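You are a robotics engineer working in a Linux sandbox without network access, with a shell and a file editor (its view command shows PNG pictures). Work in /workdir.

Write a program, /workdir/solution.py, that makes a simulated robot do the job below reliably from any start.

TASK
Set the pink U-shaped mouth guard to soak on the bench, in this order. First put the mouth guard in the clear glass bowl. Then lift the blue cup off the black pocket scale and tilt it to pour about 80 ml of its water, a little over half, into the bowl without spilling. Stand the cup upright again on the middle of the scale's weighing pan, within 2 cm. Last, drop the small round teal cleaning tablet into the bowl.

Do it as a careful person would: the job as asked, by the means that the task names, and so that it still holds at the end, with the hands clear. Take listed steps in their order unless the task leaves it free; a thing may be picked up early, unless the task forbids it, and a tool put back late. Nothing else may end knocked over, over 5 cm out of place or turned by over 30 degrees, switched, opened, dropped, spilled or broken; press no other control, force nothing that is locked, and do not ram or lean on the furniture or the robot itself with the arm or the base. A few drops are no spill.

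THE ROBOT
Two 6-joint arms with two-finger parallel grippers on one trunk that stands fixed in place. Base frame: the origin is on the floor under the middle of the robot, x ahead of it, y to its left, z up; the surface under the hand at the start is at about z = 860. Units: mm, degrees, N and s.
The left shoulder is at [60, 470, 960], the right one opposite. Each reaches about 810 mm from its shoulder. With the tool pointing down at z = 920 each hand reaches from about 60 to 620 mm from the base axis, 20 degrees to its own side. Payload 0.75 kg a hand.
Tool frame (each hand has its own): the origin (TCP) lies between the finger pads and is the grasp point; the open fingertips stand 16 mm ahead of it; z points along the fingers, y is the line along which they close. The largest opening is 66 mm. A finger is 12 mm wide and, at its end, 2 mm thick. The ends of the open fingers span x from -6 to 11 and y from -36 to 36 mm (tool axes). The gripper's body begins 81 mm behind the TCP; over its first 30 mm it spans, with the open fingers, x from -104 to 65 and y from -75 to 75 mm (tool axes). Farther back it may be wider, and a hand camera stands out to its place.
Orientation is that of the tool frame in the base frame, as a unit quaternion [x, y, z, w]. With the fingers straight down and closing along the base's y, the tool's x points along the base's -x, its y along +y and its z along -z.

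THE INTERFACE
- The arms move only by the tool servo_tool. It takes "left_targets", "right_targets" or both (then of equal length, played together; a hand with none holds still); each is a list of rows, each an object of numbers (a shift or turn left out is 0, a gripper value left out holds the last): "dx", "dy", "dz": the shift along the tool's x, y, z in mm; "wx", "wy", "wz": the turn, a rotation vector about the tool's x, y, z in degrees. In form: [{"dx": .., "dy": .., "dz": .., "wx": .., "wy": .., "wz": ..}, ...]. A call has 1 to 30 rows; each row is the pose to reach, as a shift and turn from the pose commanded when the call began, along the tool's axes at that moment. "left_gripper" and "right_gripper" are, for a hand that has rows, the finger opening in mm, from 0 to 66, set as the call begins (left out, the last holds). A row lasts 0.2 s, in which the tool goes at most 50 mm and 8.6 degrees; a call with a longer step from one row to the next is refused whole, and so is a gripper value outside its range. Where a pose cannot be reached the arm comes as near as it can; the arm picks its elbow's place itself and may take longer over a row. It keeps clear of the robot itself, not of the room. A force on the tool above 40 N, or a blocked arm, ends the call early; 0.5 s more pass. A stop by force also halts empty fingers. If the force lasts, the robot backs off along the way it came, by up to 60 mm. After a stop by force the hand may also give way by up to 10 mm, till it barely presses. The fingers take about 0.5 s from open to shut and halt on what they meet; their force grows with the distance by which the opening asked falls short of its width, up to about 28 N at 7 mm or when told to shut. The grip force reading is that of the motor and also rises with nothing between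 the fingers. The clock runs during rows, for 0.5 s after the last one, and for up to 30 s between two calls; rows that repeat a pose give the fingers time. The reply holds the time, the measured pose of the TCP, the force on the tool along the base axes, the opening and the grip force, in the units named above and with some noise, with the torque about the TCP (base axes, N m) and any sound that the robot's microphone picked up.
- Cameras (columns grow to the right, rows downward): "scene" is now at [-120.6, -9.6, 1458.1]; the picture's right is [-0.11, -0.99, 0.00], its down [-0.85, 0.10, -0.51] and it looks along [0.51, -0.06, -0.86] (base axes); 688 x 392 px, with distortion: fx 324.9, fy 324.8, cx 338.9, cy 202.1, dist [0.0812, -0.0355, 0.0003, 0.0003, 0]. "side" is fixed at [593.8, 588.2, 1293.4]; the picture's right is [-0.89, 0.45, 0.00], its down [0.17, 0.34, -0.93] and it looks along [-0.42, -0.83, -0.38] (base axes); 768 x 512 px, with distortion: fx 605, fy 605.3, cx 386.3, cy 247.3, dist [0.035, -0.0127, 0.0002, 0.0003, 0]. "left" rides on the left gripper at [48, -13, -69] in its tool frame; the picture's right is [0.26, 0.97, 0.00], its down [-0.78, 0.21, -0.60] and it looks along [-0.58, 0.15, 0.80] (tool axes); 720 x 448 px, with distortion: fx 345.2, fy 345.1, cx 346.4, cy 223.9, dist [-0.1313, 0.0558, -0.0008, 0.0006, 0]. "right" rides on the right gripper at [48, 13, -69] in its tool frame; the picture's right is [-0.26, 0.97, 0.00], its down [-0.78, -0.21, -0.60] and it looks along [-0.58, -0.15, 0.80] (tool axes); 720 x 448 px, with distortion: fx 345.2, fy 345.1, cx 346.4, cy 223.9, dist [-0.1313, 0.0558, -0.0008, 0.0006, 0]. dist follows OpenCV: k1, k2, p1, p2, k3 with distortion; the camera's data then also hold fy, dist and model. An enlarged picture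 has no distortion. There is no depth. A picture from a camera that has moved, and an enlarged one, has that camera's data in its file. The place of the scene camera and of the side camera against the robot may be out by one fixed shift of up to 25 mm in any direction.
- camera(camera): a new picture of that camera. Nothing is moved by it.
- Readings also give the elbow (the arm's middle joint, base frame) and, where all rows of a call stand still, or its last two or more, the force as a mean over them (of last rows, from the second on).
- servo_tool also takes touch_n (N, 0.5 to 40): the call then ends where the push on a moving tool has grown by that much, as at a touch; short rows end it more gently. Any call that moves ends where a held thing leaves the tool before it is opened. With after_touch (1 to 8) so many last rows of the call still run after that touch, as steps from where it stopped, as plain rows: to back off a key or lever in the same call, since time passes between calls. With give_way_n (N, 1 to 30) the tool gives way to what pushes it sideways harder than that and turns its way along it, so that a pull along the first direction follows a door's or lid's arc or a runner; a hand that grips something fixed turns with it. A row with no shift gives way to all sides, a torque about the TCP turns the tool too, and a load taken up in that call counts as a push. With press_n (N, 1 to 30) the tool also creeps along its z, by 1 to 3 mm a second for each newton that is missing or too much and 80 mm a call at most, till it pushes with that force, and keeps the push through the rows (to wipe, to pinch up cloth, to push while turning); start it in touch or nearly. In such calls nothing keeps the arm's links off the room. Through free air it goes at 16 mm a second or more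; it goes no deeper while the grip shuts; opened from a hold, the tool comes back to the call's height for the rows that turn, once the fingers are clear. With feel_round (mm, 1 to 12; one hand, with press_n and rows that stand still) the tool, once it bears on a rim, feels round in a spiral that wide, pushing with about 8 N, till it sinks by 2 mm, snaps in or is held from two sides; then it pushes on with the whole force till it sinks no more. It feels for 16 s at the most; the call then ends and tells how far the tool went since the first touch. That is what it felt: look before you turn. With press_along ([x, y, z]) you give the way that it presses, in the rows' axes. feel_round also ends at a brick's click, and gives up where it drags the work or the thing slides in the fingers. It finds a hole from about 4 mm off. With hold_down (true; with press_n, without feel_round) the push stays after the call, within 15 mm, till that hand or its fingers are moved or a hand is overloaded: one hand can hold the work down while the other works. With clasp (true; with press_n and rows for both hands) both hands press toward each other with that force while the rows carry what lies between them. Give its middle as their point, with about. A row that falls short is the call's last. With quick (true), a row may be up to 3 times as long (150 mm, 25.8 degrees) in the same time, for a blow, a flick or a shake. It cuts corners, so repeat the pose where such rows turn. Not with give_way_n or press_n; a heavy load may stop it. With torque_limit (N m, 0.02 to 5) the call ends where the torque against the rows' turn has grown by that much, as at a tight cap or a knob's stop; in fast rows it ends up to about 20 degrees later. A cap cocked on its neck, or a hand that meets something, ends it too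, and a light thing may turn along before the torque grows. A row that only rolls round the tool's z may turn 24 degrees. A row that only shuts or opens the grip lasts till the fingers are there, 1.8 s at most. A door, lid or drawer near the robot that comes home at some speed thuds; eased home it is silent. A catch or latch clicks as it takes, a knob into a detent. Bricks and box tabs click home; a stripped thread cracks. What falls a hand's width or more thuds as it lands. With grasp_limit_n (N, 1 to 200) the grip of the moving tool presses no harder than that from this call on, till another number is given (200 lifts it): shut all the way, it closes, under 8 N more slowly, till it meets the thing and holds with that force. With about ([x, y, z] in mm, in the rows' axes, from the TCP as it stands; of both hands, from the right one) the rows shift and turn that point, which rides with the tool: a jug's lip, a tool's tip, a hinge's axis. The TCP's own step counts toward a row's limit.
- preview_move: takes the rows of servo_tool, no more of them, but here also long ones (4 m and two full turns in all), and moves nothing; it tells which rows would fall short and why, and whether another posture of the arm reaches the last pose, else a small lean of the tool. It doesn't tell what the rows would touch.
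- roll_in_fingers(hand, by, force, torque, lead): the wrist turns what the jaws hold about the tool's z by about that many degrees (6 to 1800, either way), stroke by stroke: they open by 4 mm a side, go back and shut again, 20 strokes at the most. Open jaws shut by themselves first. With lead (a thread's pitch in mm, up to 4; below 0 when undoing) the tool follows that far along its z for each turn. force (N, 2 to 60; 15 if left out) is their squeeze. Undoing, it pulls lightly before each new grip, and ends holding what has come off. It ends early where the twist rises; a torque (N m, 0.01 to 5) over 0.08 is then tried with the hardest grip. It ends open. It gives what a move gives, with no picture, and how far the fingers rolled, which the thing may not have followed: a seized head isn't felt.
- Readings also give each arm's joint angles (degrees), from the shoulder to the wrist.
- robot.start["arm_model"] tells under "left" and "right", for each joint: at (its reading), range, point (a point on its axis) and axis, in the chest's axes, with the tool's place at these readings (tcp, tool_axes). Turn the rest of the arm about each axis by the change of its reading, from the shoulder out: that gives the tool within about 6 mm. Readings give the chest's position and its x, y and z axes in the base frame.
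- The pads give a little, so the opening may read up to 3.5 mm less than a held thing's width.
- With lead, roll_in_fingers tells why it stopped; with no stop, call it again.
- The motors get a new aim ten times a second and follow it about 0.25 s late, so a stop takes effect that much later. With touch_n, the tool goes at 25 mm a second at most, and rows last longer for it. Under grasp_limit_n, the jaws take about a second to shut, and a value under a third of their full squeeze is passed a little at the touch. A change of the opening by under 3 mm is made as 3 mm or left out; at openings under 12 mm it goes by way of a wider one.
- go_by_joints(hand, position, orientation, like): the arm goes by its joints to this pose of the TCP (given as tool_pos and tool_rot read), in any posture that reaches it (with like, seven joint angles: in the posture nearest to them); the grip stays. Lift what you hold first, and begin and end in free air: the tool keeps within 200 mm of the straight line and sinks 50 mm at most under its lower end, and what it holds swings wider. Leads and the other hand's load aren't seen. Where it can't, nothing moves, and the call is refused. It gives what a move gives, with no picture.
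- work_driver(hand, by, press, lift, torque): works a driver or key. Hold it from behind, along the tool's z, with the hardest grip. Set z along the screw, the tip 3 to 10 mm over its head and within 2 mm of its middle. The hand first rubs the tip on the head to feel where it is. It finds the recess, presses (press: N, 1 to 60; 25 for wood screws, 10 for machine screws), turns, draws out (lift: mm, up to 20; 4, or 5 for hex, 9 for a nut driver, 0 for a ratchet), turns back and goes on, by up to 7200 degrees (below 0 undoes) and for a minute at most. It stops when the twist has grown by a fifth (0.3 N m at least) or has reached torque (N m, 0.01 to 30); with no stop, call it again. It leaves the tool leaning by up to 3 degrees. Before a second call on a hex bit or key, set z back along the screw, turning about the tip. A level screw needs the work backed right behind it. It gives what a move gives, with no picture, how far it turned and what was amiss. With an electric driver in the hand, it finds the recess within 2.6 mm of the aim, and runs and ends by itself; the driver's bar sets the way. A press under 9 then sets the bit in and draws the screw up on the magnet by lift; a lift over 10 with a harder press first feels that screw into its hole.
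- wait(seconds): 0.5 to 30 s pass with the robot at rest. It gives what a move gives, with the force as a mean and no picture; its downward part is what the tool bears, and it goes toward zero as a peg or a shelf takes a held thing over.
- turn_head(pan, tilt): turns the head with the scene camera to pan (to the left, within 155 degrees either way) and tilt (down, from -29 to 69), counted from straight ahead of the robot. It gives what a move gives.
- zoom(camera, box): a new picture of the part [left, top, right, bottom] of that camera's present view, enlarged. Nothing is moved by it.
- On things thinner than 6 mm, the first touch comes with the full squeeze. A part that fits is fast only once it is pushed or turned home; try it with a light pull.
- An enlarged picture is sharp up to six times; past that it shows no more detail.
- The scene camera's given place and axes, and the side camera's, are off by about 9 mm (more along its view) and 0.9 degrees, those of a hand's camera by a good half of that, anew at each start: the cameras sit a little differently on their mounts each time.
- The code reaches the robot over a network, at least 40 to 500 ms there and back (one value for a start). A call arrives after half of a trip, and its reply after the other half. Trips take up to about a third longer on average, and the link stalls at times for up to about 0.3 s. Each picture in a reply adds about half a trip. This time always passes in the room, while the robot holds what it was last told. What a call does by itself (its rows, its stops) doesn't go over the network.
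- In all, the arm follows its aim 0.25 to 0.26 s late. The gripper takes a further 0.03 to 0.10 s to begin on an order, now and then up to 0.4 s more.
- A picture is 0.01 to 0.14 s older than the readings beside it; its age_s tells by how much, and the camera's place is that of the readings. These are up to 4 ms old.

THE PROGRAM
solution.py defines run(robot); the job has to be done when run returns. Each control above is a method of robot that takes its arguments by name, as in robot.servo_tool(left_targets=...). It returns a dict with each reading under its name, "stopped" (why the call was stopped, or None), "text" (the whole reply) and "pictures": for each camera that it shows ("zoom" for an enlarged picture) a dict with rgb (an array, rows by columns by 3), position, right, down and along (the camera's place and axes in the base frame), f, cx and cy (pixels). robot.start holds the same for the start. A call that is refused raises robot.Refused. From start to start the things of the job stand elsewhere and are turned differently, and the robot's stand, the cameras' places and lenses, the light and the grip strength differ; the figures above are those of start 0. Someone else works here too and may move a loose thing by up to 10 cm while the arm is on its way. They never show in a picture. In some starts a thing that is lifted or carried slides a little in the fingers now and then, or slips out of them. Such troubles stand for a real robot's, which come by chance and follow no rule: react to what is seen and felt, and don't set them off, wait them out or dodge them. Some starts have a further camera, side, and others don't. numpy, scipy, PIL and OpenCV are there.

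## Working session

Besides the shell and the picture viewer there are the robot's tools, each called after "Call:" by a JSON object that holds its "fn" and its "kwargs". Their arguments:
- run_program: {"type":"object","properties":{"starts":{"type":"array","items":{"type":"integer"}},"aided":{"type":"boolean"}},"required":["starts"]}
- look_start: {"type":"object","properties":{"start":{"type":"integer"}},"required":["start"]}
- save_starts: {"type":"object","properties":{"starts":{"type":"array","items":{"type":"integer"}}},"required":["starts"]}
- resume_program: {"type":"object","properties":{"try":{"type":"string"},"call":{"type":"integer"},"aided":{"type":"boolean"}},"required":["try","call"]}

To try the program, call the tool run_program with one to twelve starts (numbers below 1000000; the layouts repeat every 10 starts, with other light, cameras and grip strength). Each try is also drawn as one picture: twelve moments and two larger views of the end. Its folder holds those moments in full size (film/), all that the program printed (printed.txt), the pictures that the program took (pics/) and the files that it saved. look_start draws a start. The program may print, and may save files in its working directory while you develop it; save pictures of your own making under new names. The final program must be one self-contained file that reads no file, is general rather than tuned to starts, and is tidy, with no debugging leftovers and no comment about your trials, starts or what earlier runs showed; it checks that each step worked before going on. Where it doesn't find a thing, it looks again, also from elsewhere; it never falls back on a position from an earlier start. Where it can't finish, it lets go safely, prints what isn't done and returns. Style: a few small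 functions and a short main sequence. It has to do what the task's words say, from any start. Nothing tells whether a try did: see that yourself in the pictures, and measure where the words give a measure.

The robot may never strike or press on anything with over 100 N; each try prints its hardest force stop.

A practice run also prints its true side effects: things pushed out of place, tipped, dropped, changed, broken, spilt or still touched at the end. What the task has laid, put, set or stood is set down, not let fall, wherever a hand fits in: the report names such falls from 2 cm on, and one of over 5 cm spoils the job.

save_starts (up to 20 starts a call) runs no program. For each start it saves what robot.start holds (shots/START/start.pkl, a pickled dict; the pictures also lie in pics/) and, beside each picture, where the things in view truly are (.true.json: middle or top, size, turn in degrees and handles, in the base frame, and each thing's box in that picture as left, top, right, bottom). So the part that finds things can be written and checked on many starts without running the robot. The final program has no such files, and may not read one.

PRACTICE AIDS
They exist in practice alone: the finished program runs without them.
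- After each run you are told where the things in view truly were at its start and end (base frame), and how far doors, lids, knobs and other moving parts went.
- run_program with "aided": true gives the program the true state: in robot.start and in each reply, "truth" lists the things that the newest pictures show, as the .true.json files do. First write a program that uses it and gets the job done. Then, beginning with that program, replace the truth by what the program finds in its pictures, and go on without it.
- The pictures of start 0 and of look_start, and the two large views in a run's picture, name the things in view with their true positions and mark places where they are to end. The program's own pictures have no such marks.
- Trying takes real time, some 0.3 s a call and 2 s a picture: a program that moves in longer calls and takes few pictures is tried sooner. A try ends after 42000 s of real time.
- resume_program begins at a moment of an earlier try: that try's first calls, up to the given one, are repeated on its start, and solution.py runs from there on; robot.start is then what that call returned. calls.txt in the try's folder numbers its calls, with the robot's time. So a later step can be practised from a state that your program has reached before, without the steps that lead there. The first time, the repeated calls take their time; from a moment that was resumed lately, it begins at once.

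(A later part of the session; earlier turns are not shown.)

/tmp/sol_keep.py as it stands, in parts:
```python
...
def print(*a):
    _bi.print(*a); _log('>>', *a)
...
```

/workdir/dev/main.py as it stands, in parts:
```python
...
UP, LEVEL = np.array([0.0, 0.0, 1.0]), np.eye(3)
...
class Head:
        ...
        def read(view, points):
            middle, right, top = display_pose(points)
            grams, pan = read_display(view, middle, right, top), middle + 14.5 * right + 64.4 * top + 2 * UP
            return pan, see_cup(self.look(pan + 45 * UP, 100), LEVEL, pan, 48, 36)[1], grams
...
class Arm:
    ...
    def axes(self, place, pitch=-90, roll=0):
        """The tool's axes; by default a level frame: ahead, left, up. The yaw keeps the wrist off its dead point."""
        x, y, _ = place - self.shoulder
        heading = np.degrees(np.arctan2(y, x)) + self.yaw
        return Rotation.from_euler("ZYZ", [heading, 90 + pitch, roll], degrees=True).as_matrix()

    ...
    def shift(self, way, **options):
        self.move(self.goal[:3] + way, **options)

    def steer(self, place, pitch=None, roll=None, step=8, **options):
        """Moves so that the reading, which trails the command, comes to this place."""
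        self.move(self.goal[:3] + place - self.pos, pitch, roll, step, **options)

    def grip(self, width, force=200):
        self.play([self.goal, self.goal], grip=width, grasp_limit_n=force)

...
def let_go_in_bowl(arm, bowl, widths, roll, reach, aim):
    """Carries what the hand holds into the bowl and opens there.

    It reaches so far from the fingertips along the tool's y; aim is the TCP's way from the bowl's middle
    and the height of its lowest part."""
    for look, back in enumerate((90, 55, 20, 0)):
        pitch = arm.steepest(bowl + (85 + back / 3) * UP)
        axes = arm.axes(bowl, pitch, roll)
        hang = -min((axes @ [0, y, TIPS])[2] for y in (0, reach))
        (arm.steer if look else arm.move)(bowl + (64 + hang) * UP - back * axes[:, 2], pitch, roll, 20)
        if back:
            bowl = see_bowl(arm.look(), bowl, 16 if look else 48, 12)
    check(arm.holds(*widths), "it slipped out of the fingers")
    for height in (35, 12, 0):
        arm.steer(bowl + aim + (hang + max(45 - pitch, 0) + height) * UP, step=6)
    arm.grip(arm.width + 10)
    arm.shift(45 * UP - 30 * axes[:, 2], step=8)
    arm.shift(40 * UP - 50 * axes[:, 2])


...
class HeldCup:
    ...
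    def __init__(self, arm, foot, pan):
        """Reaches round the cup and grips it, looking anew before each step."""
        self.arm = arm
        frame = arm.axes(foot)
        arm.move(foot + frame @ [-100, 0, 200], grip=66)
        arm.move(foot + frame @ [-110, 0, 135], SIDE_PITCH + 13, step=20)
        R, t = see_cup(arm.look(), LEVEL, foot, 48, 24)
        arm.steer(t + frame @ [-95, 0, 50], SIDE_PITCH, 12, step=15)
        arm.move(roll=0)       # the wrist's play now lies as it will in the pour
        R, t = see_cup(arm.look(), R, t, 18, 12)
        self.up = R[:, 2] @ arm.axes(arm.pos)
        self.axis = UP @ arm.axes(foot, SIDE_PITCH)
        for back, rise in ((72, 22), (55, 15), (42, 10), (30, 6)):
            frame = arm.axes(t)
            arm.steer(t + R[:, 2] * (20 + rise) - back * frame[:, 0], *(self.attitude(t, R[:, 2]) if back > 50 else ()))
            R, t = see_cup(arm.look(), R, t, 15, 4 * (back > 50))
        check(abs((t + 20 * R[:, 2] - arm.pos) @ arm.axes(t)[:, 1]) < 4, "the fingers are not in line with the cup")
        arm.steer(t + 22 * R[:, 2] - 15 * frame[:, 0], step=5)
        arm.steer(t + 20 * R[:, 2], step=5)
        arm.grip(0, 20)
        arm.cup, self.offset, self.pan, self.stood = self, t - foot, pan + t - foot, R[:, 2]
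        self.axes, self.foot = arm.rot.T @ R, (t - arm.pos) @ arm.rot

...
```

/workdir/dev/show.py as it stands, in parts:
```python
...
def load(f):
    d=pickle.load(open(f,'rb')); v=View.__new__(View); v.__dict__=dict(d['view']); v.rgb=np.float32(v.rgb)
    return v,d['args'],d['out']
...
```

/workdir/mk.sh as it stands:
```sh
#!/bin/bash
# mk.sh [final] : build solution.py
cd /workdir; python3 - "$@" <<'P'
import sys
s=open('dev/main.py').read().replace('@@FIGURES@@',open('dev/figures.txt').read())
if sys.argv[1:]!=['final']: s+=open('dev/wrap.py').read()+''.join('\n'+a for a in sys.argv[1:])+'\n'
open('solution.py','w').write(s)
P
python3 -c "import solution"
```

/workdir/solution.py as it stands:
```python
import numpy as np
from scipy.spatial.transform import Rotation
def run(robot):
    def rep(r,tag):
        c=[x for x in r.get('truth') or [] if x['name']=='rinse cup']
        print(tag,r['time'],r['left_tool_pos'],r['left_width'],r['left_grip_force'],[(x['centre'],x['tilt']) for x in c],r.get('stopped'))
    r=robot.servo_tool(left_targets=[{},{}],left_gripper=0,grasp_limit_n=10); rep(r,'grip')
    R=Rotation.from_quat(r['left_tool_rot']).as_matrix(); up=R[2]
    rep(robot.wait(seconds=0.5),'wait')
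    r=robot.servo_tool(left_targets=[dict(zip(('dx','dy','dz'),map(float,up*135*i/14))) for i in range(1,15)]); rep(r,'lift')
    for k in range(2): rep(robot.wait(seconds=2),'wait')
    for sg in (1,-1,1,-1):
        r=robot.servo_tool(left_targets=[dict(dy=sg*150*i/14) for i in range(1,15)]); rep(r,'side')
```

Call:
{"fn": "resume_program", "kwargs": {"try": "014_start1", "call": 68, "aided": true}}

```text
start 1: the program ran to its end; ended at 102 s after 9 calls; force stops 0; side effects: rinse cup is still touched; picture: runs/017_start1/film.png
truly, at the start (base frame, mm): mouth guard middle [395.0, -142.0, 865.0], turned 158.0 degrees; glass blending bowl middle [491.0, 72.0, 885.0], turned 76.0 degrees; rinse cup middle [478.0, 217.0, 927.0], turned -94.0 degrees; pocket scale pan top [478.0, 217.0, 879.0], turned -94.0 degrees; cleaning tablet middle [492.0, -259.0, 864.0], turned 76.0 degrees; tare button middle [412.0, 187.0, 879.0], slid to -0.0 (shut 0.0, open 3.0); pocket scale middle [458.0, 218.0, 869.0], turned -94.0 degrees; lipstick cap middle [645.0, 165.0, 910.0], turned -94.0 degrees; battery test button middle [605.0, -240.0, 883.0], slid to -0.0 (shut 0.0, open 3.0); bronzer compact lid middle [638.0, 65.0, 872.0], turned to -0.0 degrees (shut 0.0, open 120.0); lipstick middle [645.0, 165.0, 893.0], turned -94.0 degrees
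truly, at the end (base frame, mm): mouth guard middle [495.0, 61.0, 870.0], turned 133.0 degrees; glass blending bowl middle [490.0, 59.0, 885.0], turned 71.0 degrees; rinse cup middle [485.0, 216.0, 1049.0], turned -94.0 degrees; pocket scale pan top [478.0, 217.0, 879.0], turned -94.0 degrees; cleaning tablet middle [492.0, -259.0, 864.0], turned 76.0 degrees; pocket scale middle [458.0, 218.0, 869.0], turned -94.0 degrees; tare button middle [412.0, 187.0, 879.0], slid to -0.0 (shut 0.0, open 3.0); lipstick cap middle [645.0, 165.0, 910.0], turned -94.0 degrees; lipstick middle [645.0, 165.0, 893.0], turned -94.0 degrees; bronzer compact lid middle [638.0, 65.0, 872.0], turned to -0.0 degrees (shut 0.0, open 120.0); bronzer compact middle [638.0, 65.0, 864.0], turned -94.0 degrees; bangle middle [650.0, 383.0, 867.0], turned -94.0 degrees; comb middle [724.0, 220.0, 862.0], turned -4.0 degrees; jewelry dish middle [651.0, 405.0, 868.0], turned -94.0 degrees; silver ring middle [636.0, 447.0, 867.0], turned -94.0 degrees; toothbrush middle [745.0, 97.0, 868.0], turned -4.0 degrees
truly, parts that move: tare button slides from 0 (shut) to 3 (open) mm: -0 at the start, -0 to -0 on the way, -0 at the end; battery test button slides from 0 (shut) to 3 (open) mm: -0 at the start, -0 to -0 on the way, -0 at the end; bronzer compact lid turns from 0 (shut) to 120 (open) degrees: -0 at the start, -0 to -0 on the way, -0 at the end; top middle bench drawer slides from 0 (shut) to 359 (open) mm: 0 at the start, 0 to 0 on the way, 0 at the end
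grip 78.6 [483.0, 214.2, 902.4] 59.1 9.7 [([479.0, 217.0, 927.0], 0)] None
wait 79.7 [483.0, 214.2, 902.4] 59.1 9.5 [([479.0, 217.0, 927.0], 0)] None
lift 83.2 [483.0, 213.0, 1015.9] 59.1 9.7 [([481.0, 216.0, 1044.0], 1)] None
wait 85.8 [482.9, 212.9, 1016.4] 59.1 9.2 [([481.0, 216.0, 1044.0], 1)] None
wait 88.4 [482.9, 212.9, 1016.4] 59.1 9.3 [([481.0, 216.0, 1044.0], 1)] None
side 91.8 [596.1, 308.4, 1027.6] 59.1 9.4 [([594.0, 312.0, 1054.0], 2)] None
side 95.2 [487.6, 212.9, 1022.7] 59.1 9.2 [([486.0, 216.0, 1051.0], 1)] None
side 98.7 [595.9, 308.2, 1026.9] 59.1 9.0 [([593.0, 312.0, 1053.0], 2)] None
side 102.1 [487.3, 213.2, 1021.5] 59.1 9.5 [([485.0, 217.0, 1049.0], 1)] None
```

```bash
cd /workdir && python3 - <<'E'
s=open('dev/main.py').read()
def rep(a,b,n=1):
    global s
    assert s.count(a)>=1,a
    s=s.replace(a,b)
rep("arm.grip(0, 20)","arm.grip(0, 10)")
rep('''    for height in (35, 12, 0):
        arm.steer(bowl + aim + (hang + max(45 - pitch, 0) + height) * UP, step=6)
    arm.grip(arm.width + 10)
    arm.shift(45 * UP - 30 * axes[:, 2], step=8)
    arm.shift(40 * UP - 50 * axes[:, 2])
''','''    leeway = arm.axes(bowl) @ [min(90 - pitch, 36) / 3, 0, max(58 - pitch, 0)]     # for the lower finger, at the rim
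    for height in (35, 12, 0):
        arm.steer(bowl + aim + leeway + (hang + height) * UP, step=6)
    arm.grip(arm.width + 8)
    arm.shift(60 * UP, step=8)
    arm.shift(25 * UP - 60 * axes[:, 2])
''')
open('dev/main.py','w').write(s)
E
./mk.sh; sed -n '/#70 /,$p' runs/014_start2/log.txt | cut -c1-130 | grep -v "fit see_bowl\|patch" | head -48
```

```text
(no output)
```

Call:
{"fn": "run_program", "kwargs": {"starts": [1,0,3,4,5], "aided": true}}

```text
start 1: the program crashed; ended at 44 s after 36 calls; force stops 0; side effects: mouth guard is still touched; picture: runs/018_start1/film.png
truly, at the start (base frame, mm): mouth guard middle [395.0, -142.0, 865.0], turned 158.0 degrees; glass blending bowl middle [491.0, 72.0, 885.0], turned 76.0 degrees; rinse cup middle [478.0, 217.0, 927.0], turned -94.0 degrees; pocket scale pan top [478.0, 217.0, 879.0], turned -94.0 degrees; cleaning tablet middle [492.0, -259.0, 864.0], turned 76.0 degrees; tare button middle [412.0, 187.0, 879.0], slid to -0.0 (shut 0.0, open 3.0); pocket scale middle [458.0, 218.0, 869.0], turned -94.0 degrees; lipstick cap middle [645.0, 165.0, 910.0], turned -94.0 degrees; battery test button middle [605.0, -240.0, 883.0], slid to -0.0 (shut 0.0, open 3.0); bronzer compact lid middle [638.0, 65.0, 872.0], turned to -0.0 degrees (shut 0.0, open 120.0); lipstick middle [645.0, 165.0, 893.0], turned -94.0 degrees
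truly, at the end (base frame, mm): mouth guard middle [484.0, 74.0, 969.0], turned 134.0 degrees; glass blending bowl middle [491.0, 72.0, 885.0], turned 76.0 degrees; rinse cup middle [478.0, 217.0, 927.0], turned -94.0 degrees; pocket scale pan top [478.0, 217.0, 879.0], turned -94.0 degrees; cleaning tablet middle [492.0, -259.0, 864.0], turned 76.0 degrees; tare button middle [412.0, 187.0, 879.0], slid to -0.0 (shut 0.0, open 3.0); pocket scale middle [458.0, 218.0, 869.0], turned -94.0 degrees; bronzer compact lid middle [638.0, 65.0, 872.0], turned to -0.0 degrees (shut 0.0, open 120.0); bronzer compact middle [638.0, 65.0, 864.0], turned -94.0 degrees; lipstick cap middle [645.0, 165.0, 910.0], turned -94.0 degrees; lipstick middle [645.0, 165.0, 893.0], turned -94.0 degrees; top middle bench drawer middle [497.0, 15.0, 713.0], slid to 0.0 (shut 0.0, open 359.0); toothbrush middle [745.0, 97.0, 868.0], turned -4.0 degrees; aa battery middle [709.0, -67.0, 866.0], turned -94.0 degrees; aa battery middle [707.0, -97.0, 866.0], turned -94.0 degrees; comb middle [724.0, 220.0, 862.0], turned -4.0 degrees
truly, parts that move: tare button slides from 0 (shut) to 3 (open) mm: -0 at the start, -0 to -0 on the way, -0 at the end; battery test button slides from 0 (shut) to 3 (open) mm: -0 at the start, -0 to -0 on the way, -0 at the end; bronzer compact lid turns from 0 (shut) to 120 (open) degrees: -0 at the start, -0 to -0 on the way, -0 at the end; saturday morning lid turns from 0 (shut) to 110 (open) degrees: -0 at the start, -0 to -0 on the way, -0 at the end; friday morning lid turns from 0 (shut) to 110 (open) degrees: -0 at the start, -0 to -0 on the way, -0 at the end; thursday morning lid turns from 0 (shut) to 110 (open) degrees: -0 at the start, -0 to -0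 on the way, -0 at the end; wednesday morning lid turns from 0 (shut) to 110 (open) degrees: -0 at the start, -0 to -0 on the way, -0 at the end; tuesday morning lid turns from 0 (shut) to 110 (open) degrees: -0 at the start, -0 to -0 on the way, -0 at the end
Trouble in putting the mouth guard in the bowl: the right arm was held up.
Traceback (most recent call last):
  File "solution.py", line 694, in run
    try: _run0(_Spy(robot))
         ~~~~~^^^^^^^^^^^^^
  File "solution.py", line 632, in run
    clear(job.right)
    ~~~~~^^^^^^^^^^^
  File "solution.py", line 616, in clear
    arm.move(np.array([*(arm.pos - 30 * arm.axes(arm.pos)[:, 0])[:2], BENCH + 200]), arm.goal[3])
    ~~~~~~~~^^^^^^^^^^^^^^^^^^^^^^^^^^^^^^^^^^^^^^^^^^^^^^^^^^^^^^^^^^^^^^^^^^^^^^^^^^^^^^^^^^^^^
  File "solution.py", line 379, in move
    self.play([self.goal + way * i / count for i in range(1, count + 1)], **options)
    ~~~~~~~~~^^^^^^^^^^^^^^^^^^^^^^^^^^^^^^^^^^^^^^^^^^^^^^^^^^^^^^^^^^^^^^^^^^^^^^^
  File "solution.py", line 672, in _play
    try: _play0(s, poses, grip, **o)
         ~~~~~~^^^^^^^^^^^^^^^^^^^^^
  File "solution.py", line 363, in play
    return check("touch_n" in options and reply["stopped"], "the %s arm was held up" % self.side)
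  File "solution.py", line 44, in check
    raise Trouble(complaint)
<run_path>.Trouble: the right arm was held up

start 0: the program ran to its end; ended at 315 s after 197 calls; force stops 0; side effects: none; picture: runs/018_start0/film.png
truly, at the start (base frame, mm): mouth guard middle [326.0, -324.0, 865.0], turned 149.0 degrees; glass blending bowl middle [308.0, -86.0, 885.0], turned 104.0 degrees; rinse cup middle [424.0, 125.0, 927.0], turned -95.0 degrees; pocket scale pan top [424.0, 125.0, 879.0], turned -95.0 degrees; cleaning tablet middle [454.0, -318.0, 864.0], turned 163.0 degrees; tare button middle [357.0, 96.0, 879.0], slid to -0.0 (shut 0.0, open 3.0); pocket scale middle [404.0, 126.0, 869.0], turned -95.0 degrees; battery test button middle [541.0, -335.0, 883.0], slid to -0.0 (shut 0.0, open 3.0); sunday morning lid middle [518.0, -427.0, 884.0], turned to -0.0 degrees (shut 0.0, open 110.0); monday morning lid middle [515.0, -453.0, 884.0], turned to -0.0 degrees (shut 0.0, open 110.0); battery tester middle [575.0, -315.0, 877.0], turned -95.0 degrees; tuesday morning lid middle [513.0, -479.0, 884.0], turned to -0.0 degrees (shut 0.0, open 110.0); lipstick cap middle [589.0, 70.0, 910.0], turned -95.0 degrees; wednesday morning lid middle [511.0, -505.0, 884.0], turned to -0.0 degrees (shut 0.0, open 110.0); lipstick middle [589.0, 70.0, 893.0], turned -95.0 degrees; morning pill organizer middle [513.0, -506.0, 871.0], turned -95.0 degrees
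truly, at the end (base frame, mm): mouth guard middle [308.0, -74.0, 884.0], turned -148.0 degrees; glass blending bowl middle [308.0, -86.0, 885.0], turned 104.0 degrees; rinse cup middle [420.0, 121.0, 927.0], turned -95.0 degrees; pocket scale pan top [423.0, 125.0, 879.0], turned -95.0 degrees; cleaning tablet middle [314.0, -85.0, 874.0], turned -166.0 degrees; tuesday morning lid middle [513.0, -479.0, 884.0], turned to -0.0 degrees (shut 0.0, open 110.0); wednesday morning lid middle [511.0, -505.0, 884.0], turned to -0.0 degrees (shut 0.0, open 110.0); monday morning lid middle [515.0, -453.0, 884.0], turned to -0.0 degrees (shut 0.0, open 110.0); thursday morning lid middle [508.0, -532.0, 884.0], turned to -0.0 degrees (shut 0.0, open 110.0); sunday morning lid middle [518.0, -427.0, 884.0], turned to -0.0 degrees (shut 0.0, open 110.0); friday morning lid middle [506.0, -558.0, 884.0], turned to -0.0 degrees (shut 0.0, open 110.0); distilled water bottle cap middle [621.0, 428.0, 1021.0], turned -95.0 degrees; saturday morning lid middle [504.0, -584.0, 884.0], turned to -0.0 degrees (shut 0.0, open 110.0); morning pill organizer middle [513.0, -506.0, 871.0], turned -95.0 degrees; battery test button middle [541.0, -335.0, 883.0], slid to -0.0 (shut 0.0, open 3.0); distilled water bottle middle [621.0, 428.0, 943.0], turned -95.0 degrees
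truly, parts that move: tare button slides from 0 (shut) to 3 (open) mm: -0 at the start, -0 to -0 on the way, -0 at the end; battery test button slides from 0 (shut) to 3 (open) mm: -0 at the start, -0 to -0 on the way, -0 at the end; sunday morning lid turns from 0 (shut) to 110 (open) degrees: -0 at the start, -0 to -0 on the way, -0 at the end; monday morning lid turns from 0 (shut) to 110 (open) degrees: -0 at the start, -0 to -0 on the way, -0 at the end; tuesday morning lid turns from 0 (shut) to 110 (open) degrees: -0 at the start, -0 to -0 on the way, -0 at the end; wednesday morning lid turns from 0 (shut) to 110 (open) degrees: -0 at the start, -0 to -0 on the way, -0 at the end; thursday morning lid turns from 0 (shut) to 110 (open) degrees: -0 at the start, -0 to -0 on the way, -0 at the end; friday morning lid turns from 0 (shut) to 110 (open) degrees: -0 at the start, -0 to -0 on the way, -0 at the end
The scale shows 83 g less, with the cup 2 mm off the middle.
Trouble in dropping the tablet in the bowl: the tablet is not to be seen.
Trouble in dropping the tablet in the bowl: the tablet is not to be seen.
Trouble in dropping the tablet in the bowl: the tablet is not to be seen.
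Trouble in dropping the tablet in the bowl: the tablet is not to be seen.
Not done: dropping the tablet in the bowl.

start 3: the program crashed; ended at 46 s after 42 calls; force stops 0; side effects: none; picture: runs/018_start3/film.png
truly, at the start (base frame, mm): mouth guard middle [353.0, -203.0, 865.0], turned 67.0 degrees; glass blending bowl middle [356.0, -58.0, 885.0], turned -16.0 degrees; rinse cup middle [373.0, 105.0, 927.0], turned -90.0 degrees; pocket scale pan top [373.0, 105.0, 879.0], turned -90.0 degrees; cleaning tablet middle [325.0, -291.0, 864.0], turned 6.0 degrees; tare button middle [309.0, 71.0, 879.0], slid to -0.0 (shut 0.0, open 3.0); pocket scale middle [353.0, 105.0, 869.0], turned -90.0 degrees; lipstick cap middle [543.0, 66.0, 910.0], turned -90.0 degrees; lipstick middle [543.0, 66.0, 893.0], turned -90.0 degrees; bronzer compact lid middle [543.0, -34.0, 872.0], turned to -0.0 degrees (shut 0.0, open 120.0); battery test button middle [531.0, -341.0, 883.0], slid to -0.0 (shut 0.0, open 3.0); bronzer compact middle [543.0, -34.0, 864.0], turned -90.0 degrees; battery tester middle [563.0, -319.0, 877.0], turned -90.0 degrees; battery contact spring middle [592.0, -293.0, 887.0], slid to -0.0 (shut 0.0, open 3.0); sunday morning lid middle [516.0, -435.0, 884.0], turned to -0.0 degrees (shut 0.0, open 110.0); bangle middle [532.0, 284.0, 867.0], turned -90.0 degrees
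truly, at the end (base frame, mm): mouth guard middle [351.0, -69.0, 873.0], turned 168.0 degrees; glass blending bowl middle [356.0, -58.0, 885.0], turned -16.0 degrees; rinse cup middle [373.0, 105.0, 927.0], turned -90.0 degrees; pocket scale pan top [373.0, 105.0, 879.0], turned -90.0 degrees; cleaning tablet middle [325.0, -291.0, 864.0], turned 6.0 degrees; tare button middle [309.0, 71.0, 879.0], slid to -0.0 (shut 0.0, open 3.0); pocket scale middle [353.0, 105.0, 869.0], turned -90.0 degrees; distilled water bottle cap middle [542.0, 426.0, 1021.0], turned -90.0 degrees; bronzer compact lid middle [543.0, -34.0, 872.0], turned to -0.0 degrees (shut 0.0, open 120.0); bronzer compact middle [543.0, -34.0, 864.0], turned -90.0 degrees; lipstick cap middle [543.0, 66.0, 910.0], turned -90.0 degrees; lipstick middle [543.0, 66.0, 893.0], turned -90.0 degrees; distilled water bottle middle [542.0, 426.0, 943.0], turned -90.0 degrees; aa battery middle [623.0, -162.0, 866.0], turned -90.0 degrees; top middle bench drawer middle [406.0, -95.0, 713.0], slid to 0.0 (shut 0.0, open 359.0); aa battery middle [623.0, -192.0, 866.0], turned -90.0 degrees
truly, parts that move: tare button slides from 0 (shut) to 3 (open) mm: -0 at the start, -0 to -0 on the way, -0 at the end; bronzer compact lid turns from 0 (shut) to 120 (open) degrees: -0 at the start, -0 to -0 on the way, -0 at the end; battery test button slides from 0 (shut) to 3 (open) mm: -0 at the start, -0 to -0 on the way, -0 at the end; battery contact spring slides from 0 (shut) to 3 (open) mm: -0 at the start, -0 to -0 on the way, -0 at the end; sunday morning lid turns from 0 (shut) to 110 (open) degrees: -0 at the start, -0 to -0 on the way, -0 at the end; monday morning lid turns from 0 (shut) to 110 (open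) degrees: -0 at the start, -0 to -0 on the way, -0 at the end; tuesday morning lid turns from 0 (shut) to 110 (open) degrees: -0 at the start, -0 to -0 on the way, -0 at the end; wednesday morning lid turns from 0 (shut) to 110 (open) degrees: -0 at the start, -0 to -0 on the way, -0 at the end
Traceback (most recent call last):
  File "solution.py", line 694, in run
    try: _run0(_Spy(robot))
         ~~~~~^^^^^^^^^^^^^
  File "solution.py", line 632, in run
    clear(job.right)
    ~~~~~^^^^^^^^^^^
  File "solution.py", line 617, in clear
    arm.park()
    ~~~~~~~~^^
  File "solution.py", line 346, in park
    self.move(self.shoulder + [240, 0, 190], 90, 0)
    ~~~~~~~~~^^^^^^^^^^^^^^^^^^^^^^^^^^^^^^^^^^^^^^
  File "solution.py", line 379, in move
    self.play([self.goal + way * i / count for i in range(1, count + 1)], **options)
    ~~~~~~~~~^^^^^^^^^^^^^^^^^^^^^^^^^^^^^^^^^^^^^^^^^^^^^^^^^^^^^^^^^^^^^^^^^^^^^^^
  File "solution.py", line 672, in _play
    try: _play0(s, poses, grip, **o)
         ~~~~~~^^^^^^^^^^^^^^^^^^^^^
  File "solution.py", line 359, in play
    reply = self.robot.servo_tool(**{self.side + "_targets": rows}, **options)
  File "solution.py", line 658, in _call
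    r = getattr(s.r, k)(**kw); _S['n'] += 1; _S['last'] = r; _S['time'] = r.get('time', _S['time'])
Refused: row 18 steps farther than a row can; nothing moved

start 4: the program crashed; ended at 57 s after 42 calls; force stops 0; side effects: none; picture: runs/018_start4/film.png
truly, at the start (base frame, mm): mouth guard middle [385.0, -194.0, 865.0], turned -48.0 degrees; glass blending bowl middle [456.0, 90.0, 885.0], turned -173.0 degrees; rinse cup middle [419.0, 290.0, 927.0], turned -92.0 degrees; pocket scale pan top [419.0, 290.0, 879.0], turned -92.0 degrees; cleaning tablet middle [399.0, -87.0, 864.0], turned 52.0 degrees; tare button middle [354.0, 258.0, 879.0], slid to -0.0 (shut 0.0, open 3.0); pocket scale middle [399.0, 290.0, 869.0], turned -92.0 degrees; battery test button middle [558.0, -164.0, 883.0], slid to -0.0 (shut 0.0, open 3.0); lipstick cap middle [587.0, 243.0, 910.0], turned -92.0 degrees; sunday morning lid middle [539.0, -257.0, 884.0], turned to -0.0 degrees (shut 0.0, open 110.0); lipstick middle [587.0, 243.0, 893.0], turned -92.0 degrees; battery tester middle [591.0, -143.0, 877.0], turned -92.0 degrees; monday morning lid middle [538.0, -283.0, 884.0], turned to -0.0 degrees (shut 0.0, open 110.0); bronzer compact lid middle [583.0, 143.0, 872.0], turned to -0.0 degrees (shut 0.0, open 120.0); bronzer compact middle [583.0, 143.0, 864.0], turned -92.0 degrees; tuesday morning lid middle [537.0, -309.0, 884.0], turned to -0.0 degrees (shut 0.0, open 110.0)
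truly, at the end (base frame, mm): mouth guard middle [463.0, 95.0, 870.0], turned 135.0 degrees; glass blending bowl middle [456.0, 90.0, 885.0], turned -173.0 degrees; rinse cup middle [419.0, 290.0, 927.0], turned -92.0 degrees; pocket scale pan top [419.0, 290.0, 879.0], turned -92.0 degrees; cleaning tablet middle [399.0, -87.0, 864.0], turned 52.0 degrees; bronzer compact lid middle [583.0, 143.0, 872.0], turned to -0.0 degrees (shut 0.0, open 120.0); bronzer compact middle [583.0, 143.0, 864.0], turned -92.0 degrees; lipstick cap middle [587.0, 243.0, 910.0], turned -92.0 degrees; lipstick middle [587.0, 243.0, 893.0], turned -92.0 degrees; tare button middle [354.0, 258.0, 879.0], slid to -0.0 (shut 0.0, open 3.0); pocket scale middle [399.0, 290.0, 869.0], turned -92.0 degrees; aa battery middle [658.0, 12.0, 866.0], turned -92.0 degrees; aa battery middle [657.0, -18.0, 866.0], turned -92.0 degrees; top middle bench drawer middle [443.0, 88.0, 713.0], slid to 0.0 (shut 0.0, open 359.0); aa battery middle [655.0, -48.0, 866.0], turned -92.0 degrees; toothbrush middle [690.0, 177.0, 868.0], turned -2.0 degrees
truly, parts that move: tare button slides from 0 (shut) to 3 (open) mm: -0 at the start, -0 to -0 on the way, -0 at the end; battery test button slides from 0 (shut) to 3 (open) mm: -0 at the start, -0 to -0 on the way, -0 at the end; sunday morning lid turns from 0 (shut) to 110 (open) degrees: -0 at the start, -0 to -0 on the way, -0 at the end; monday morning lid turns from 0 (shut) to 110 (open) degrees: -0 at the start, -0 to -0 on the way, -0 at the end; bronzer compact lid turns from 0 (shut) to 120 (open) degrees: -0 at the start, -0 to -0 on the way, -0 at the end; tuesday morning lid turns from 0 (shut) to 110 (open) degrees: -0 at the start, -0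 to -0 on the way, -0 at the end; saturday morning lid turns from 0 (shut) to 110 (open) degrees: -0 at the start, -0 to -0 on the way, -0 at the end; friday morning lid turns from 0 (shut) to 110 (open) degrees: -0 at the start, -0 to -0 on the way, -0 at the end
Trouble in putting the mouth guard in the bowl: the right arm was held up.
Traceback (most recent call last):
  File "solution.py", line 694, in run
    try: _run0(_Spy(robot))
         ~~~~~^^^^^^^^^^^^^
  File "solution.py", line 632, in run
    clear(job.right)
    ~~~~~^^^^^^^^^^^
  File "solution.py", line 616, in clear
    arm.move(np.array([*(arm.pos - 30 * arm.axes(arm.pos)[:, 0])[:2], BENCH + 200]), arm.goal[3])
    ~~~~~~~~^^^^^^^^^^^^^^^^^^^^^^^^^^^^^^^^^^^^^^^^^^^^^^^^^^^^^^^^^^^^^^^^^^^^^^^^^^^^^^^^^^^^^
  File "solution.py", line 379, in move
    self.play([self.goal + way * i / count for i in range(1, count + 1)], **options)
    ~~~~~~~~~^^^^^^^^^^^^^^^^^^^^^^^^^^^^^^^^^^^^^^^^^^^^^^^^^^^^^^^^^^^^^^^^^^^^^^^
  File "solution.py", line 672, in _play
    try: _play0(s, poses, grip, **o)
         ~~~~~~^^^^^^^^^^^^^^^^^^^^^
  File "solution.py", line 363, in play
    return check("touch_n" in options and reply["stopped"], "the %s arm was held up" % self.side)
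  File "solution.py", line 44, in check
    raise Trouble(complaint)
<run_path>.Trouble: the right arm was held up

start 5: the program crashed; ended at 49 s after 41 calls; force stops 0; side effects: none; picture: runs/018_start5/film.png
truly, at the start (base frame, mm): mouth guard middle [341.0, -278.0, 865.0], turned -142.0 degrees; glass blending bowl middle [389.0, -14.0, 885.0], turned -135.0 degrees; rinse cup middle [390.0, 165.0, 927.0], turned -86.0 degrees; pocket scale pan top [390.0, 165.0, 879.0], turned -86.0 degrees; cleaning tablet middle [468.0, -180.0, 864.0], turned -39.0 degrees; tare button middle [329.0, 127.0, 879.0], slid to -0.0 (shut 0.0, open 3.0); pocket scale middle [370.0, 164.0, 869.0], turned -86.0 degrees; lipstick cap middle [563.0, 136.0, 910.0], turned -86.0 degrees; battery test button middle [576.0, -271.0, 883.0], slid to -0.0 (shut 0.0, open 3.0); lipstick middle [563.0, 136.0, 893.0], turned -86.0 degrees; bronzer compact lid middle [569.0, 36.0, 872.0], turned to -0.0 degrees (shut 0.0, open 120.0); bronzer compact middle [569.0, 36.0, 864.0], turned -86.0 degrees; sunday morning lid middle [566.0, -366.0, 884.0], turned to -0.0 degrees (shut 0.0, open 110.0); battery tester middle [606.0, -247.0, 877.0], turned -86.0 degrees; battery contact spring middle [634.0, -219.0, 887.0], slid to -0.0 (shut 0.0, open 3.0); monday morning lid middle [568.0, -392.0, 884.0], turned to -0.0 degrees (shut 0.0, open 110.0)
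truly, at the end (base frame, mm): mouth guard middle [385.0, -18.0, 870.0], turned 117.0 degrees; glass blending bowl middle [389.0, -14.0, 885.0], turned -135.0 degrees; rinse cup middle [390.0, 165.0, 927.0], turned -86.0 degrees; pocket scale pan top [390.0, 165.0, 879.0], turned -86.0 degrees; cleaning tablet middle [468.0, -180.0, 864.0], turned -39.0 degrees; tare button middle [329.0, 127.0, 879.0], slid to -0.0 (shut 0.0, open 3.0); pocket scale middle [370.0, 164.0, 869.0], turned -86.0 degrees; bronzer compact lid middle [569.0, 36.0, 872.0], turned to -0.0 degrees (shut 0.0, open 120.0); bronzer compact middle [569.0, 36.0, 864.0], turned -86.0 degrees; lipstick cap middle [563.0, 136.0, 910.0], turned -86.0 degrees; lipstick middle [563.0, 136.0, 893.0], turned -86.0 degrees; distilled water bottle cap middle [540.0, 495.0, 1021.0], turned -86.0 degrees; top middle bench drawer middle [435.0, -32.0, 713.0], slid to 0.0 (shut 0.0, open 359.0); aa battery middle [657.0, -86.0, 866.0], turned -86.0 degrees; aa battery middle [659.0, -116.0, 866.0], turned -86.0 degrees; distilled water bottle middle [540.0, 495.0, 943.0], turned -86.0 degrees
truly, parts that move: tare button slides from 0 (shut) to 3 (open) mm: -0 at the start, -0 to -0 on the way, -0 at the end; battery test button slides from 0 (shut) to 3 (open) mm: -0 at the start, -0 to -0 on the way, -0 at the end; bronzer compact lid turns from 0 (shut) to 120 (open) degrees: -0 at the start, -0 to -0 on the way, -0 at the end; sunday morning lid turns from 0 (shut) to 110 (open) degrees: -0 at the start, -0 to -0 on the way, -0 at the end; battery contact spring slides from 0 (shut) to 3 (open) mm: -0 at the start, -0 to -0 on the way, -0 at the end; monday morning lid turns from 0 (shut) to 110 (open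) degrees: -0 at the start, -0 to -0 on the way, -0 at the end; wednesday morning lid turns from 0 (shut) to 110 (open) degrees: -0 at the start, -0 to -0 on the way, -0 at the end; thursday morning lid turns from 0 (shut) to 110 (open) degrees: -0 at the start, -0 to -0 on the way, -0 at the end
Trouble in putting the mouth guard in the bowl: the right arm was held up.
Traceback (most recent call last):
  File "solution.py", line 694, in run
    try: _run0(_Spy(robot))
         ~~~~~^^^^^^^^^^^^^
  File "solution.py", line 632, in run
    clear(job.right)
    ~~~~~^^^^^^^^^^^
  File "solution.py", line 616, in clear
    arm.move(np.array([*(arm.pos - 30 * arm.axes(arm.pos)[:, 0])[:2], BENCH + 200]), arm.goal[3])
    ~~~~~~~~^^^^^^^^^^^^^^^^^^^^^^^^^^^^^^^^^^^^^^^^^^^^^^^^^^^^^^^^^^^^^^^^^^^^^^^^^^^^^^^^^^^^^
  File "solution.py", line 379, in move
    self.play([self.goal + way * i / count for i in range(1, count + 1)], **options)
    ~~~~~~~~~^^^^^^^^^^^^^^^^^^^^^^^^^^^^^^^^^^^^^^^^^^^^^^^^^^^^^^^^^^^^^^^^^^^^^^^
  File "solution.py", line 672, in _play
    try: _play0(s, poses, grip, **o)
         ~~~~~~^^^^^^^^^^^^^^^^^^^^^
  File "solution.py", line 363, in play
    return check("touch_n" in options and reply["stopped"], "the %s arm was held up" % self.side)
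  File "solution.py", line 44, in check
    raise Trouble(complaint)
<run_path>.Trouble: the right arm was held up
```

```bash
cd /workdir && for s in 1 3 4 5; do echo == $s; grep -B3 -A2 -m1 "TEXT\|STOPPED.*limit" runs/018_start$s/log.txt | cut -c1-170; done; sed -n '/#3[6-9] /,/Trace/p' runs/018_start3/log.txt | cut -c1-140|head -14; cat dev/ik.py; python3 -c "
import pickle;d=pickle.load(open('shots/0/start.pkl','rb'));print(d['arm_model']['right']['range'])"
```

```text
== 1
  #32 fit see_bowl [494.2  64.6 848.1] axis [-1.   2.7 57.2] q 0.38
      true g [489.  65. 936.] tilt 37 #33
#33 r let_go_in_bowl pos [494.6  65.8 946.7] att [54. 90.] lag [ 3.5 -0.9 -1.7] w 12.6 F [-21. -24.  -6.]
   TEXT right hand out of reach, approached as far as the arm can: row 5 (row 5: the arm is stretched; short by 5.0 mm and 0.0 degrees)
      true g [501.  82. 919.] tilt 36 #35
#35 r let_go_in_bowl pos [504.4  78.4 931.3] att [54.7 89.7] lag [0. 0. 0.] w 12.6 F [-6. -6.  1.]
== 3
== 4
#39 r let_go_in_bowl pos [466.4 110.3 899.8] att [ 53. -90.] lag [ 1.8  1.2 26.9] w 13.0 F [14. 20. -3.]
      true g [463.  95. 870.] tilt 0 #40
#40 r let_go_in_bowl pos [466.5 109.7 900.4] att [ 53. -90.] lag [ 1.7  1.8 26.3] w 21.1 F [ 8. 12. -4.]
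   TEXT right hand out of reach, approached as far as the arm can: row 3 (row 3: the arm is stretched; short by 9.0 mm and 0.0 degrees)
#41 r let_go_in_bowl pos [466.5 109.6 934.6] att [ 53.8 -90.2] lag [0. 0. 0.] w 21.1 F [-6. -8. -1.]
>> Trouble in putting the mouth guard in the bowl: the right arm was held up.
== 5
#37 r let_go_in_bowl pos [396.4  -9.7 885.1] att [89. 90.] lag [-1.7  0.6 -3.7] w 9.3 F [16. 21. 14.]
#38 r let_go_in_bowl pos [396.4  -9.6 885.1] att [89. 90.] lag [-1.7  0.5 -3.7] w 17.2 F [4. 6. 2.]
#39 r let_go_in_bowl pos [394.2 -10.7 938.3] att [89. 90.] lag [0.5 1.6 3.1] w 17.2 F [-20. -27.  -7.]
   TEXT right hand out of reach, approached as far as the arm can: row 2 (row 2: the arm is stretched; short by 9.0 mm and 0.0 degrees)
#40 r let_go_in_bowl pos [394.1 -11.  972.6] att [89.9 89.9] lag [0. 0. 0.] w 17.2 F [-6. -9. -1.]
>> Trouble in putting the mouth guard in the bowl: the right arm was held up.
#36 r let_go_in_bowl pos [370.1 -63.4 891.4] att [ 90. -90.] lag [-1.7 -1.3 -7.2] w 9.1 F [2. 5. 6.]
      true g [356. -68. 875.] tilt 4 #37
#37 r let_go_in_bowl pos [369.9 -63.6 883.8] att [ 90. -90.] lag [ -2.2  -2.5 -11. ] w 9.1 F [4. 6. 9.]
      true g [356. -66. 872.] tilt 6 #38
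#38 r let_go_in_bowl pos [368.9 -64.6 880.9] att [ 90. -90.] lag [-1.2 -1.5 -8.1] w 17.3 F [3. 5. 6.]
      true g [351. -69. 873.] tilt 9 #39
#39 r let_go_in_bowl pos [365.1 -68.5 914.2] att [ 90. -90.] lag [ 2.6  2.4 18.6] w 17.3 F [-2. -2. -9.]
#40 r let_go_in_bowl pos [ 367.3  -65.8 1001.9] att [ 90. -90.] lag [ 0.4 -0.3 15.9] w 17.3 F [-3. -4. -8.]
#41 r clear pos [ 351.1  -86.4 1051.3] att [ 90. -90.] lag [-2.  -3.3  8.7] w 17.3 F [16. 20.  8.]
#41 r park pos [ 351.1  -86.4 1051.3] att [ 90. -90.] lag [-2.  -3.3  8.7] w 17.3 F [16. 20.  8.]
Traceback (most recent call last):
import numpy as np
from scipy.spatial.transform import Rotation as Rot
np.set_printoptions(precision=0,suppress=True,linewidth=200)
S=np.array([60,470,960.])
def axes(p,pitch,roll,yaw): 
    d=p-S; return Rot.from_euler('ZYZ',[np.degrees(np.arctan2(d[1],d[0]))+yaw,90+pitch,roll],degrees=True).as_matrix()
def ik(p,R):
    w=p-200*R[:,2]-S; D=np.linalg.norm(w); az=np.arctan2(w[1],w[0]); r=np.hypot(*w[:2])
    if D>605: return D,None
    e=np.arctan2(w[2],r); b=np.arccos((300**2+D*D-305.9**2)/(600*D)); slope=b-e
    F=Rot.from_euler('ZY',[az,np.pi/2+slope]).as_matrix()
    a=Rot.from_matrix(F.T@R).as_euler('ZYZ',degrees=True)
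    return D,np.array([-a[0],a[1],-a[2]])
if __name__=='__main__':
  lay={0:((308,-86),(424,125)),1:((491,72),(478,217)),2:((393,-142),(376,159)),4:((456,90),(419,290)),6:((375,-131),(440,82)),7:((450,-113),(420,127)),9:((516,-41),(398,219))}
  for yaw in (-15,-20,-25):
    print('yaw',yaw)
    for k,(b,c) in lay.items():
        c=np.array([*c,899.]); R=axes(c,35,0,yaw); d=axes(c,0,0,yaw)[:,2]; a=R.T@[0,0,1]
        b=np.array([*b,941.]); p=b
        for _ in range(6):
            u=axes(p,35,-80,yaw)@a*[1,1,0]; p=b-95*u/np.linalg.norm(u)
        pre=c-d*100+[0,0,25]
        print(k,'pre',ik(pre,R)[1],'grasp',ik(c,R)[1],'hover',*np.round(ik(p+[0,0,90],axes(p,35,0,yaw))[:1]),ik(p+[0,0,90],axes(p,35,0,yaw))[1],'pour',p,*np.round(ik(p,axes(p,35,-85,yaw))[:1]),ik(p,axes(p,35,-85,yaw))[1])
[[-175.0, 175.0], [-104.0, 70.0], [0.0, 0.0], [2.0, 178.0], [-175.0, 175.0], [-105.0, 126.0], [-175.0, 175.0]]
```

```bash
cd /workdir && sed -n '/#7[0-9] /,$p' runs/018_start0/log.txt | cut -c1-125 | grep -v "patch\|fit see_bowl" | sed -n '1,62p' | grep -v "pinch"; grep -n "patch table" runs/018_start0/log.txt | tail -14 | cut -c1-100
```

```text
#71 l lift pos [ 422.2  112.8 1013. ] att [34.5 -0.2] lag [-1.3  0.1 25.7] w 58.7 F [ -0.  -2. -13.]
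  #73 fit see_cup [421.  114.1 993.1] axis [ 0.6  1.1 57.3] q 0.41
      true c [ 220. -136. 1062.] tilt 2 #74
#74 l hover pos [ 216.6 -138.6 1032.9] att [35. -0.] lag [-4.1 -3.2  7.5] w 58.7 F [-9. 21. -7.]
  #76 fit see_cup [ 216.5 -137.6 1012.7] axis [-0.2  2.4 57.2] q 0.39
      true c [ 220. -139. 1015.] tilt 3 #77
#77 l pour pos [ 215.3 -142.7  987.3] att [35.  0.] lag [-2.4  0.7 -2. ] w 58.7 F [ 2. -4.  6.]
      true c [ 235. -136.  989.] tilt 38 #78
#78 l pour pos [ 215.2 -141.9  965.5] att [ 35.  -48.3] lag [-2.3 -0.1 -0.2] w 58.7 F [1. 0. 2.]
  #79 fit see_cup [ 202.3 -143.5  950. ] axis [34.4  7.9 45.1] q 0.44
      true c [ 236. -137.  965.] tilt 38 #80
#80 l pour pos [ 214.7 -143.4  942.3] att [ 35.  -48.3] lag [-3.7  0.5 -2.1] w 58.7 F [ 2. -4.  4.]
      true g [309. -74. 884.] tilt 90 #81
#81 l pour pos [ 213.9 -144.2  941.1] att [ 35.  -48.3] lag [-2.9  1.3 -0.9] w 58.6 F [ 2. -4.  4.]
      true c [ 219. -139.  986.] tilt 1 #82
#82 l stand pos [ 213.7 -141.5  958.2] att [35.  0.] lag [-2.7 -1.4 32. ] w 58.6 F [  0.   0. -10.]
      true c [ 219. -140. 1011.] tilt 1 #83
#83 l stand pos [ 214.8 -142.4  982.6] att [35.  0.] lag [-3.8 -0.5 32.6] w 58.6 F [ -0.   2. -11.]
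      true c [ 422.  119. 1028.] tilt 1 #84
#84 l stand pos [419.5 111.  998.7] att [35.  0.] lag [-3.4  2.5 16.5] w 58.6 F [ 14. -11.  -1.]
  #85 fit see_cup [418.6 112.1 978.3] axis [-0.1  1.3 57.3] q 0.40
      true c [422. 123. 961.] tilt 1 #86
#86 l stand pos [418.7 113.2 934.7] att [36.5 -1.2] lag [-1.7 -0.9 -2.2] w 58.6 F [ 3. -0.  3.]
      true c [421. 120. 938.] tilt 0 #87
#87 l stand pos [417.7 109.9 912. ] att [36.5 -1.2] lag [-2.5  1.4 -1.6] w 58.6 F [ 3. -0.  4.]
      true c [419. 122. 929.] tilt 0 #88
#88 l stand pos [416.4 111.5 903.2] att [36.5 -1.2] lag [-1.9  2.2 -1.3] w 58.6 F [ 2. -3.  5.]
#89 l stand pos [416.5 111.3 900.7] att [36.5 -1.2] lag [-1.4  3.1 -3.5] w 58.6 F [-1. -1.  7.]
#90 l stand pos [417.8 110.7 901.9] att [36.5 -1.2] lag [-2.7  3.7 -4.7] w 65.6 F [ 1. -1.  3.]
#91 l stand pos [394.9 157.8 893.4] att [36.5 -1.2] lag [-0.9  1.9 11.8] w 65.6 F [12. -8. -8.]
#92 l clear pos [369.5 207.1 914.4] att [36.5 -1.2] lag [-0.5  1.6 10.8] w 65.6 F [12. -9. -6.]
#93 l clear pos [ 355.6  233.1 1044.5] att [36.5 -1.2] lag [-0.9  0.1 15.5] w 65.6 F [ -0.  -3. -10.]
#94 l park pos [ 299.8  469.3 1142.3] att [90.  0.] lag [0.2 0.7 7.6] w 65.6 F [-10.  -2. -13.]
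  grams 112
  #97 fit see_cup [423.7 125.6 879.7] axis [-2.1 -0.6 57.3] q 0.97
>> The scale shows 83 g less, with the cup 2 mm off the middle.
#101 r let_go_in_bowl pos [ 310.8  -89.7 1029.8] att [90.  0.] lag [-3.1  5.5  0.1] w 21.0 F [ -9. -16.  -7.]
#103 r let_go_in_bowl pos [310.2 -81.7 998.3] att [90.  0.] lag [-4.7  3.  -4.9] w 21.0 F [2. 2. 6.]
#105 r let_go_in_bowl pos [307.1 -83.1 959.2] att [90.  0.] lag [-3.7  2.1 -5.2] w 21.0 F [3. 3. 6.]
#107 r let_go_in_bowl pos [306.5 -84.5 938.5] att [90.  0.] lag [-2.6  2.2 -4.6] w 21.0 F [2. 3. 5.]
#109 r let_go_in_bowl pos [305.5 -85.6 937.8] att [90.  0.] lag [-0.3  3.2  1.1] w 21.0 F [ -9. -14.  -3.]
#110 r let_go_in_bowl pos [308.5 -81.5 923.6] att [90.  0.] lag [-1.2  0.3 -3.3] w 21.0 F [2. 3. 6.]
#111 r let_go_in_bowl pos [307.1 -84.1 908. ] att [90.  0.] lag [-0.6 -0.  -4.2] w 21.0 F [2. 3. 6.]
#112 r let_go_in_bowl pos [307.9 -84.5 907. ] att [90.  0.] lag [-1.4  0.4 -3.2] w 29.0 F [2. 4. 5.]
#113 r let_go_in_bowl pos [306.4 -87.2 946. ] att [90.  0.] lag [ 0.1  3.1 17.8] w 29.0 F [-0. -1. -9.]
#114 r let_go_in_bowl pos [ 308.6  -84.9 1032.3] att [90.  0.] lag [-2.1  0.8 16.5] w 29.0 F [-2. -2. -7.]
#115 r clear pos [ 296.8 -108.8 1048.1] att [90.  0.] lag [-4.5 -1.3 11.9] w 29.0 F [11. 17.  8.]
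#116 r park pos [ 300.6 -469.3 1146.2] att [90.  0.] lag [-0.6 -0.7  3.7] w 29.0 F [ -3.   1. -10.]
   STOPPED stopped in row 12 (right hand): the force on the tool changed by as much as was asked; the commanded pose now 
      true t [ 454. -318.  976.] tilt 2 #134
      true t [ 308.  -87. 1018.] tilt 0 #136
#136 r let_go_in_bowl pos [ 307.2  -85.6 1030. ] att [90.  0.] lag [ 0.5  1.4 -0.1] w 18.7 F [-11. -16.  -8.]
      true t [310. -82. 986.] tilt 1 #138
#138 r let_go_in_bowl pos [309.5 -81.4 998.3] att [90.  0.] lag [-0.6 -0.9 -5.3] w 18.7 F [2. 4. 6.]
151:  #129 patch tablet [ 453.6 -317.1] [19.4 21.2]
153:  #131 patch tablet [ 453.9 -317. ] [19.4 21.4]
183:  #155 patch tablet
184:  #158 patch tablet
185:  #161 patch tablet
189:  #167 patch tablet
190:  #170 patch tablet
191:  #173 patch tablet
195:  #179 patch tablet
196:  #182 patch tablet
197:  #185 patch tablet
201:  #191 patch tablet
202:  #194 patch tablet
203:  #197 patch tablet
```

```bash
cd /workdir/runs; ls 018_start0/v15* 014_start2/v15*| tr '\n' ' '; python3 ../dev/show.py 3 480 018_start0/v153_see_bowl.pkl $(ls 014_start2/v15*see_bowl.pkl | tail -1) 018_start0/v075_see_bowl.pkl 018_start0/v079_see_cup.pkl 018_start0/v099_see_bowl.pkl 018_start0/v141_see_bowl.pkl
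```

```text
014_start2/v152_see_bowl.pkl 014_start2/v153_see_bowl.pkl 014_start2/v155_find_patches.pkl 014_start2/v156_find_patches.pkl 018_start0/v152_see_bowl.pkl 018_start0/v153_see_bowl.pkl 018_start0/v155_find_patches.pkl 018_start0/v158_find_patches.pkl 
```

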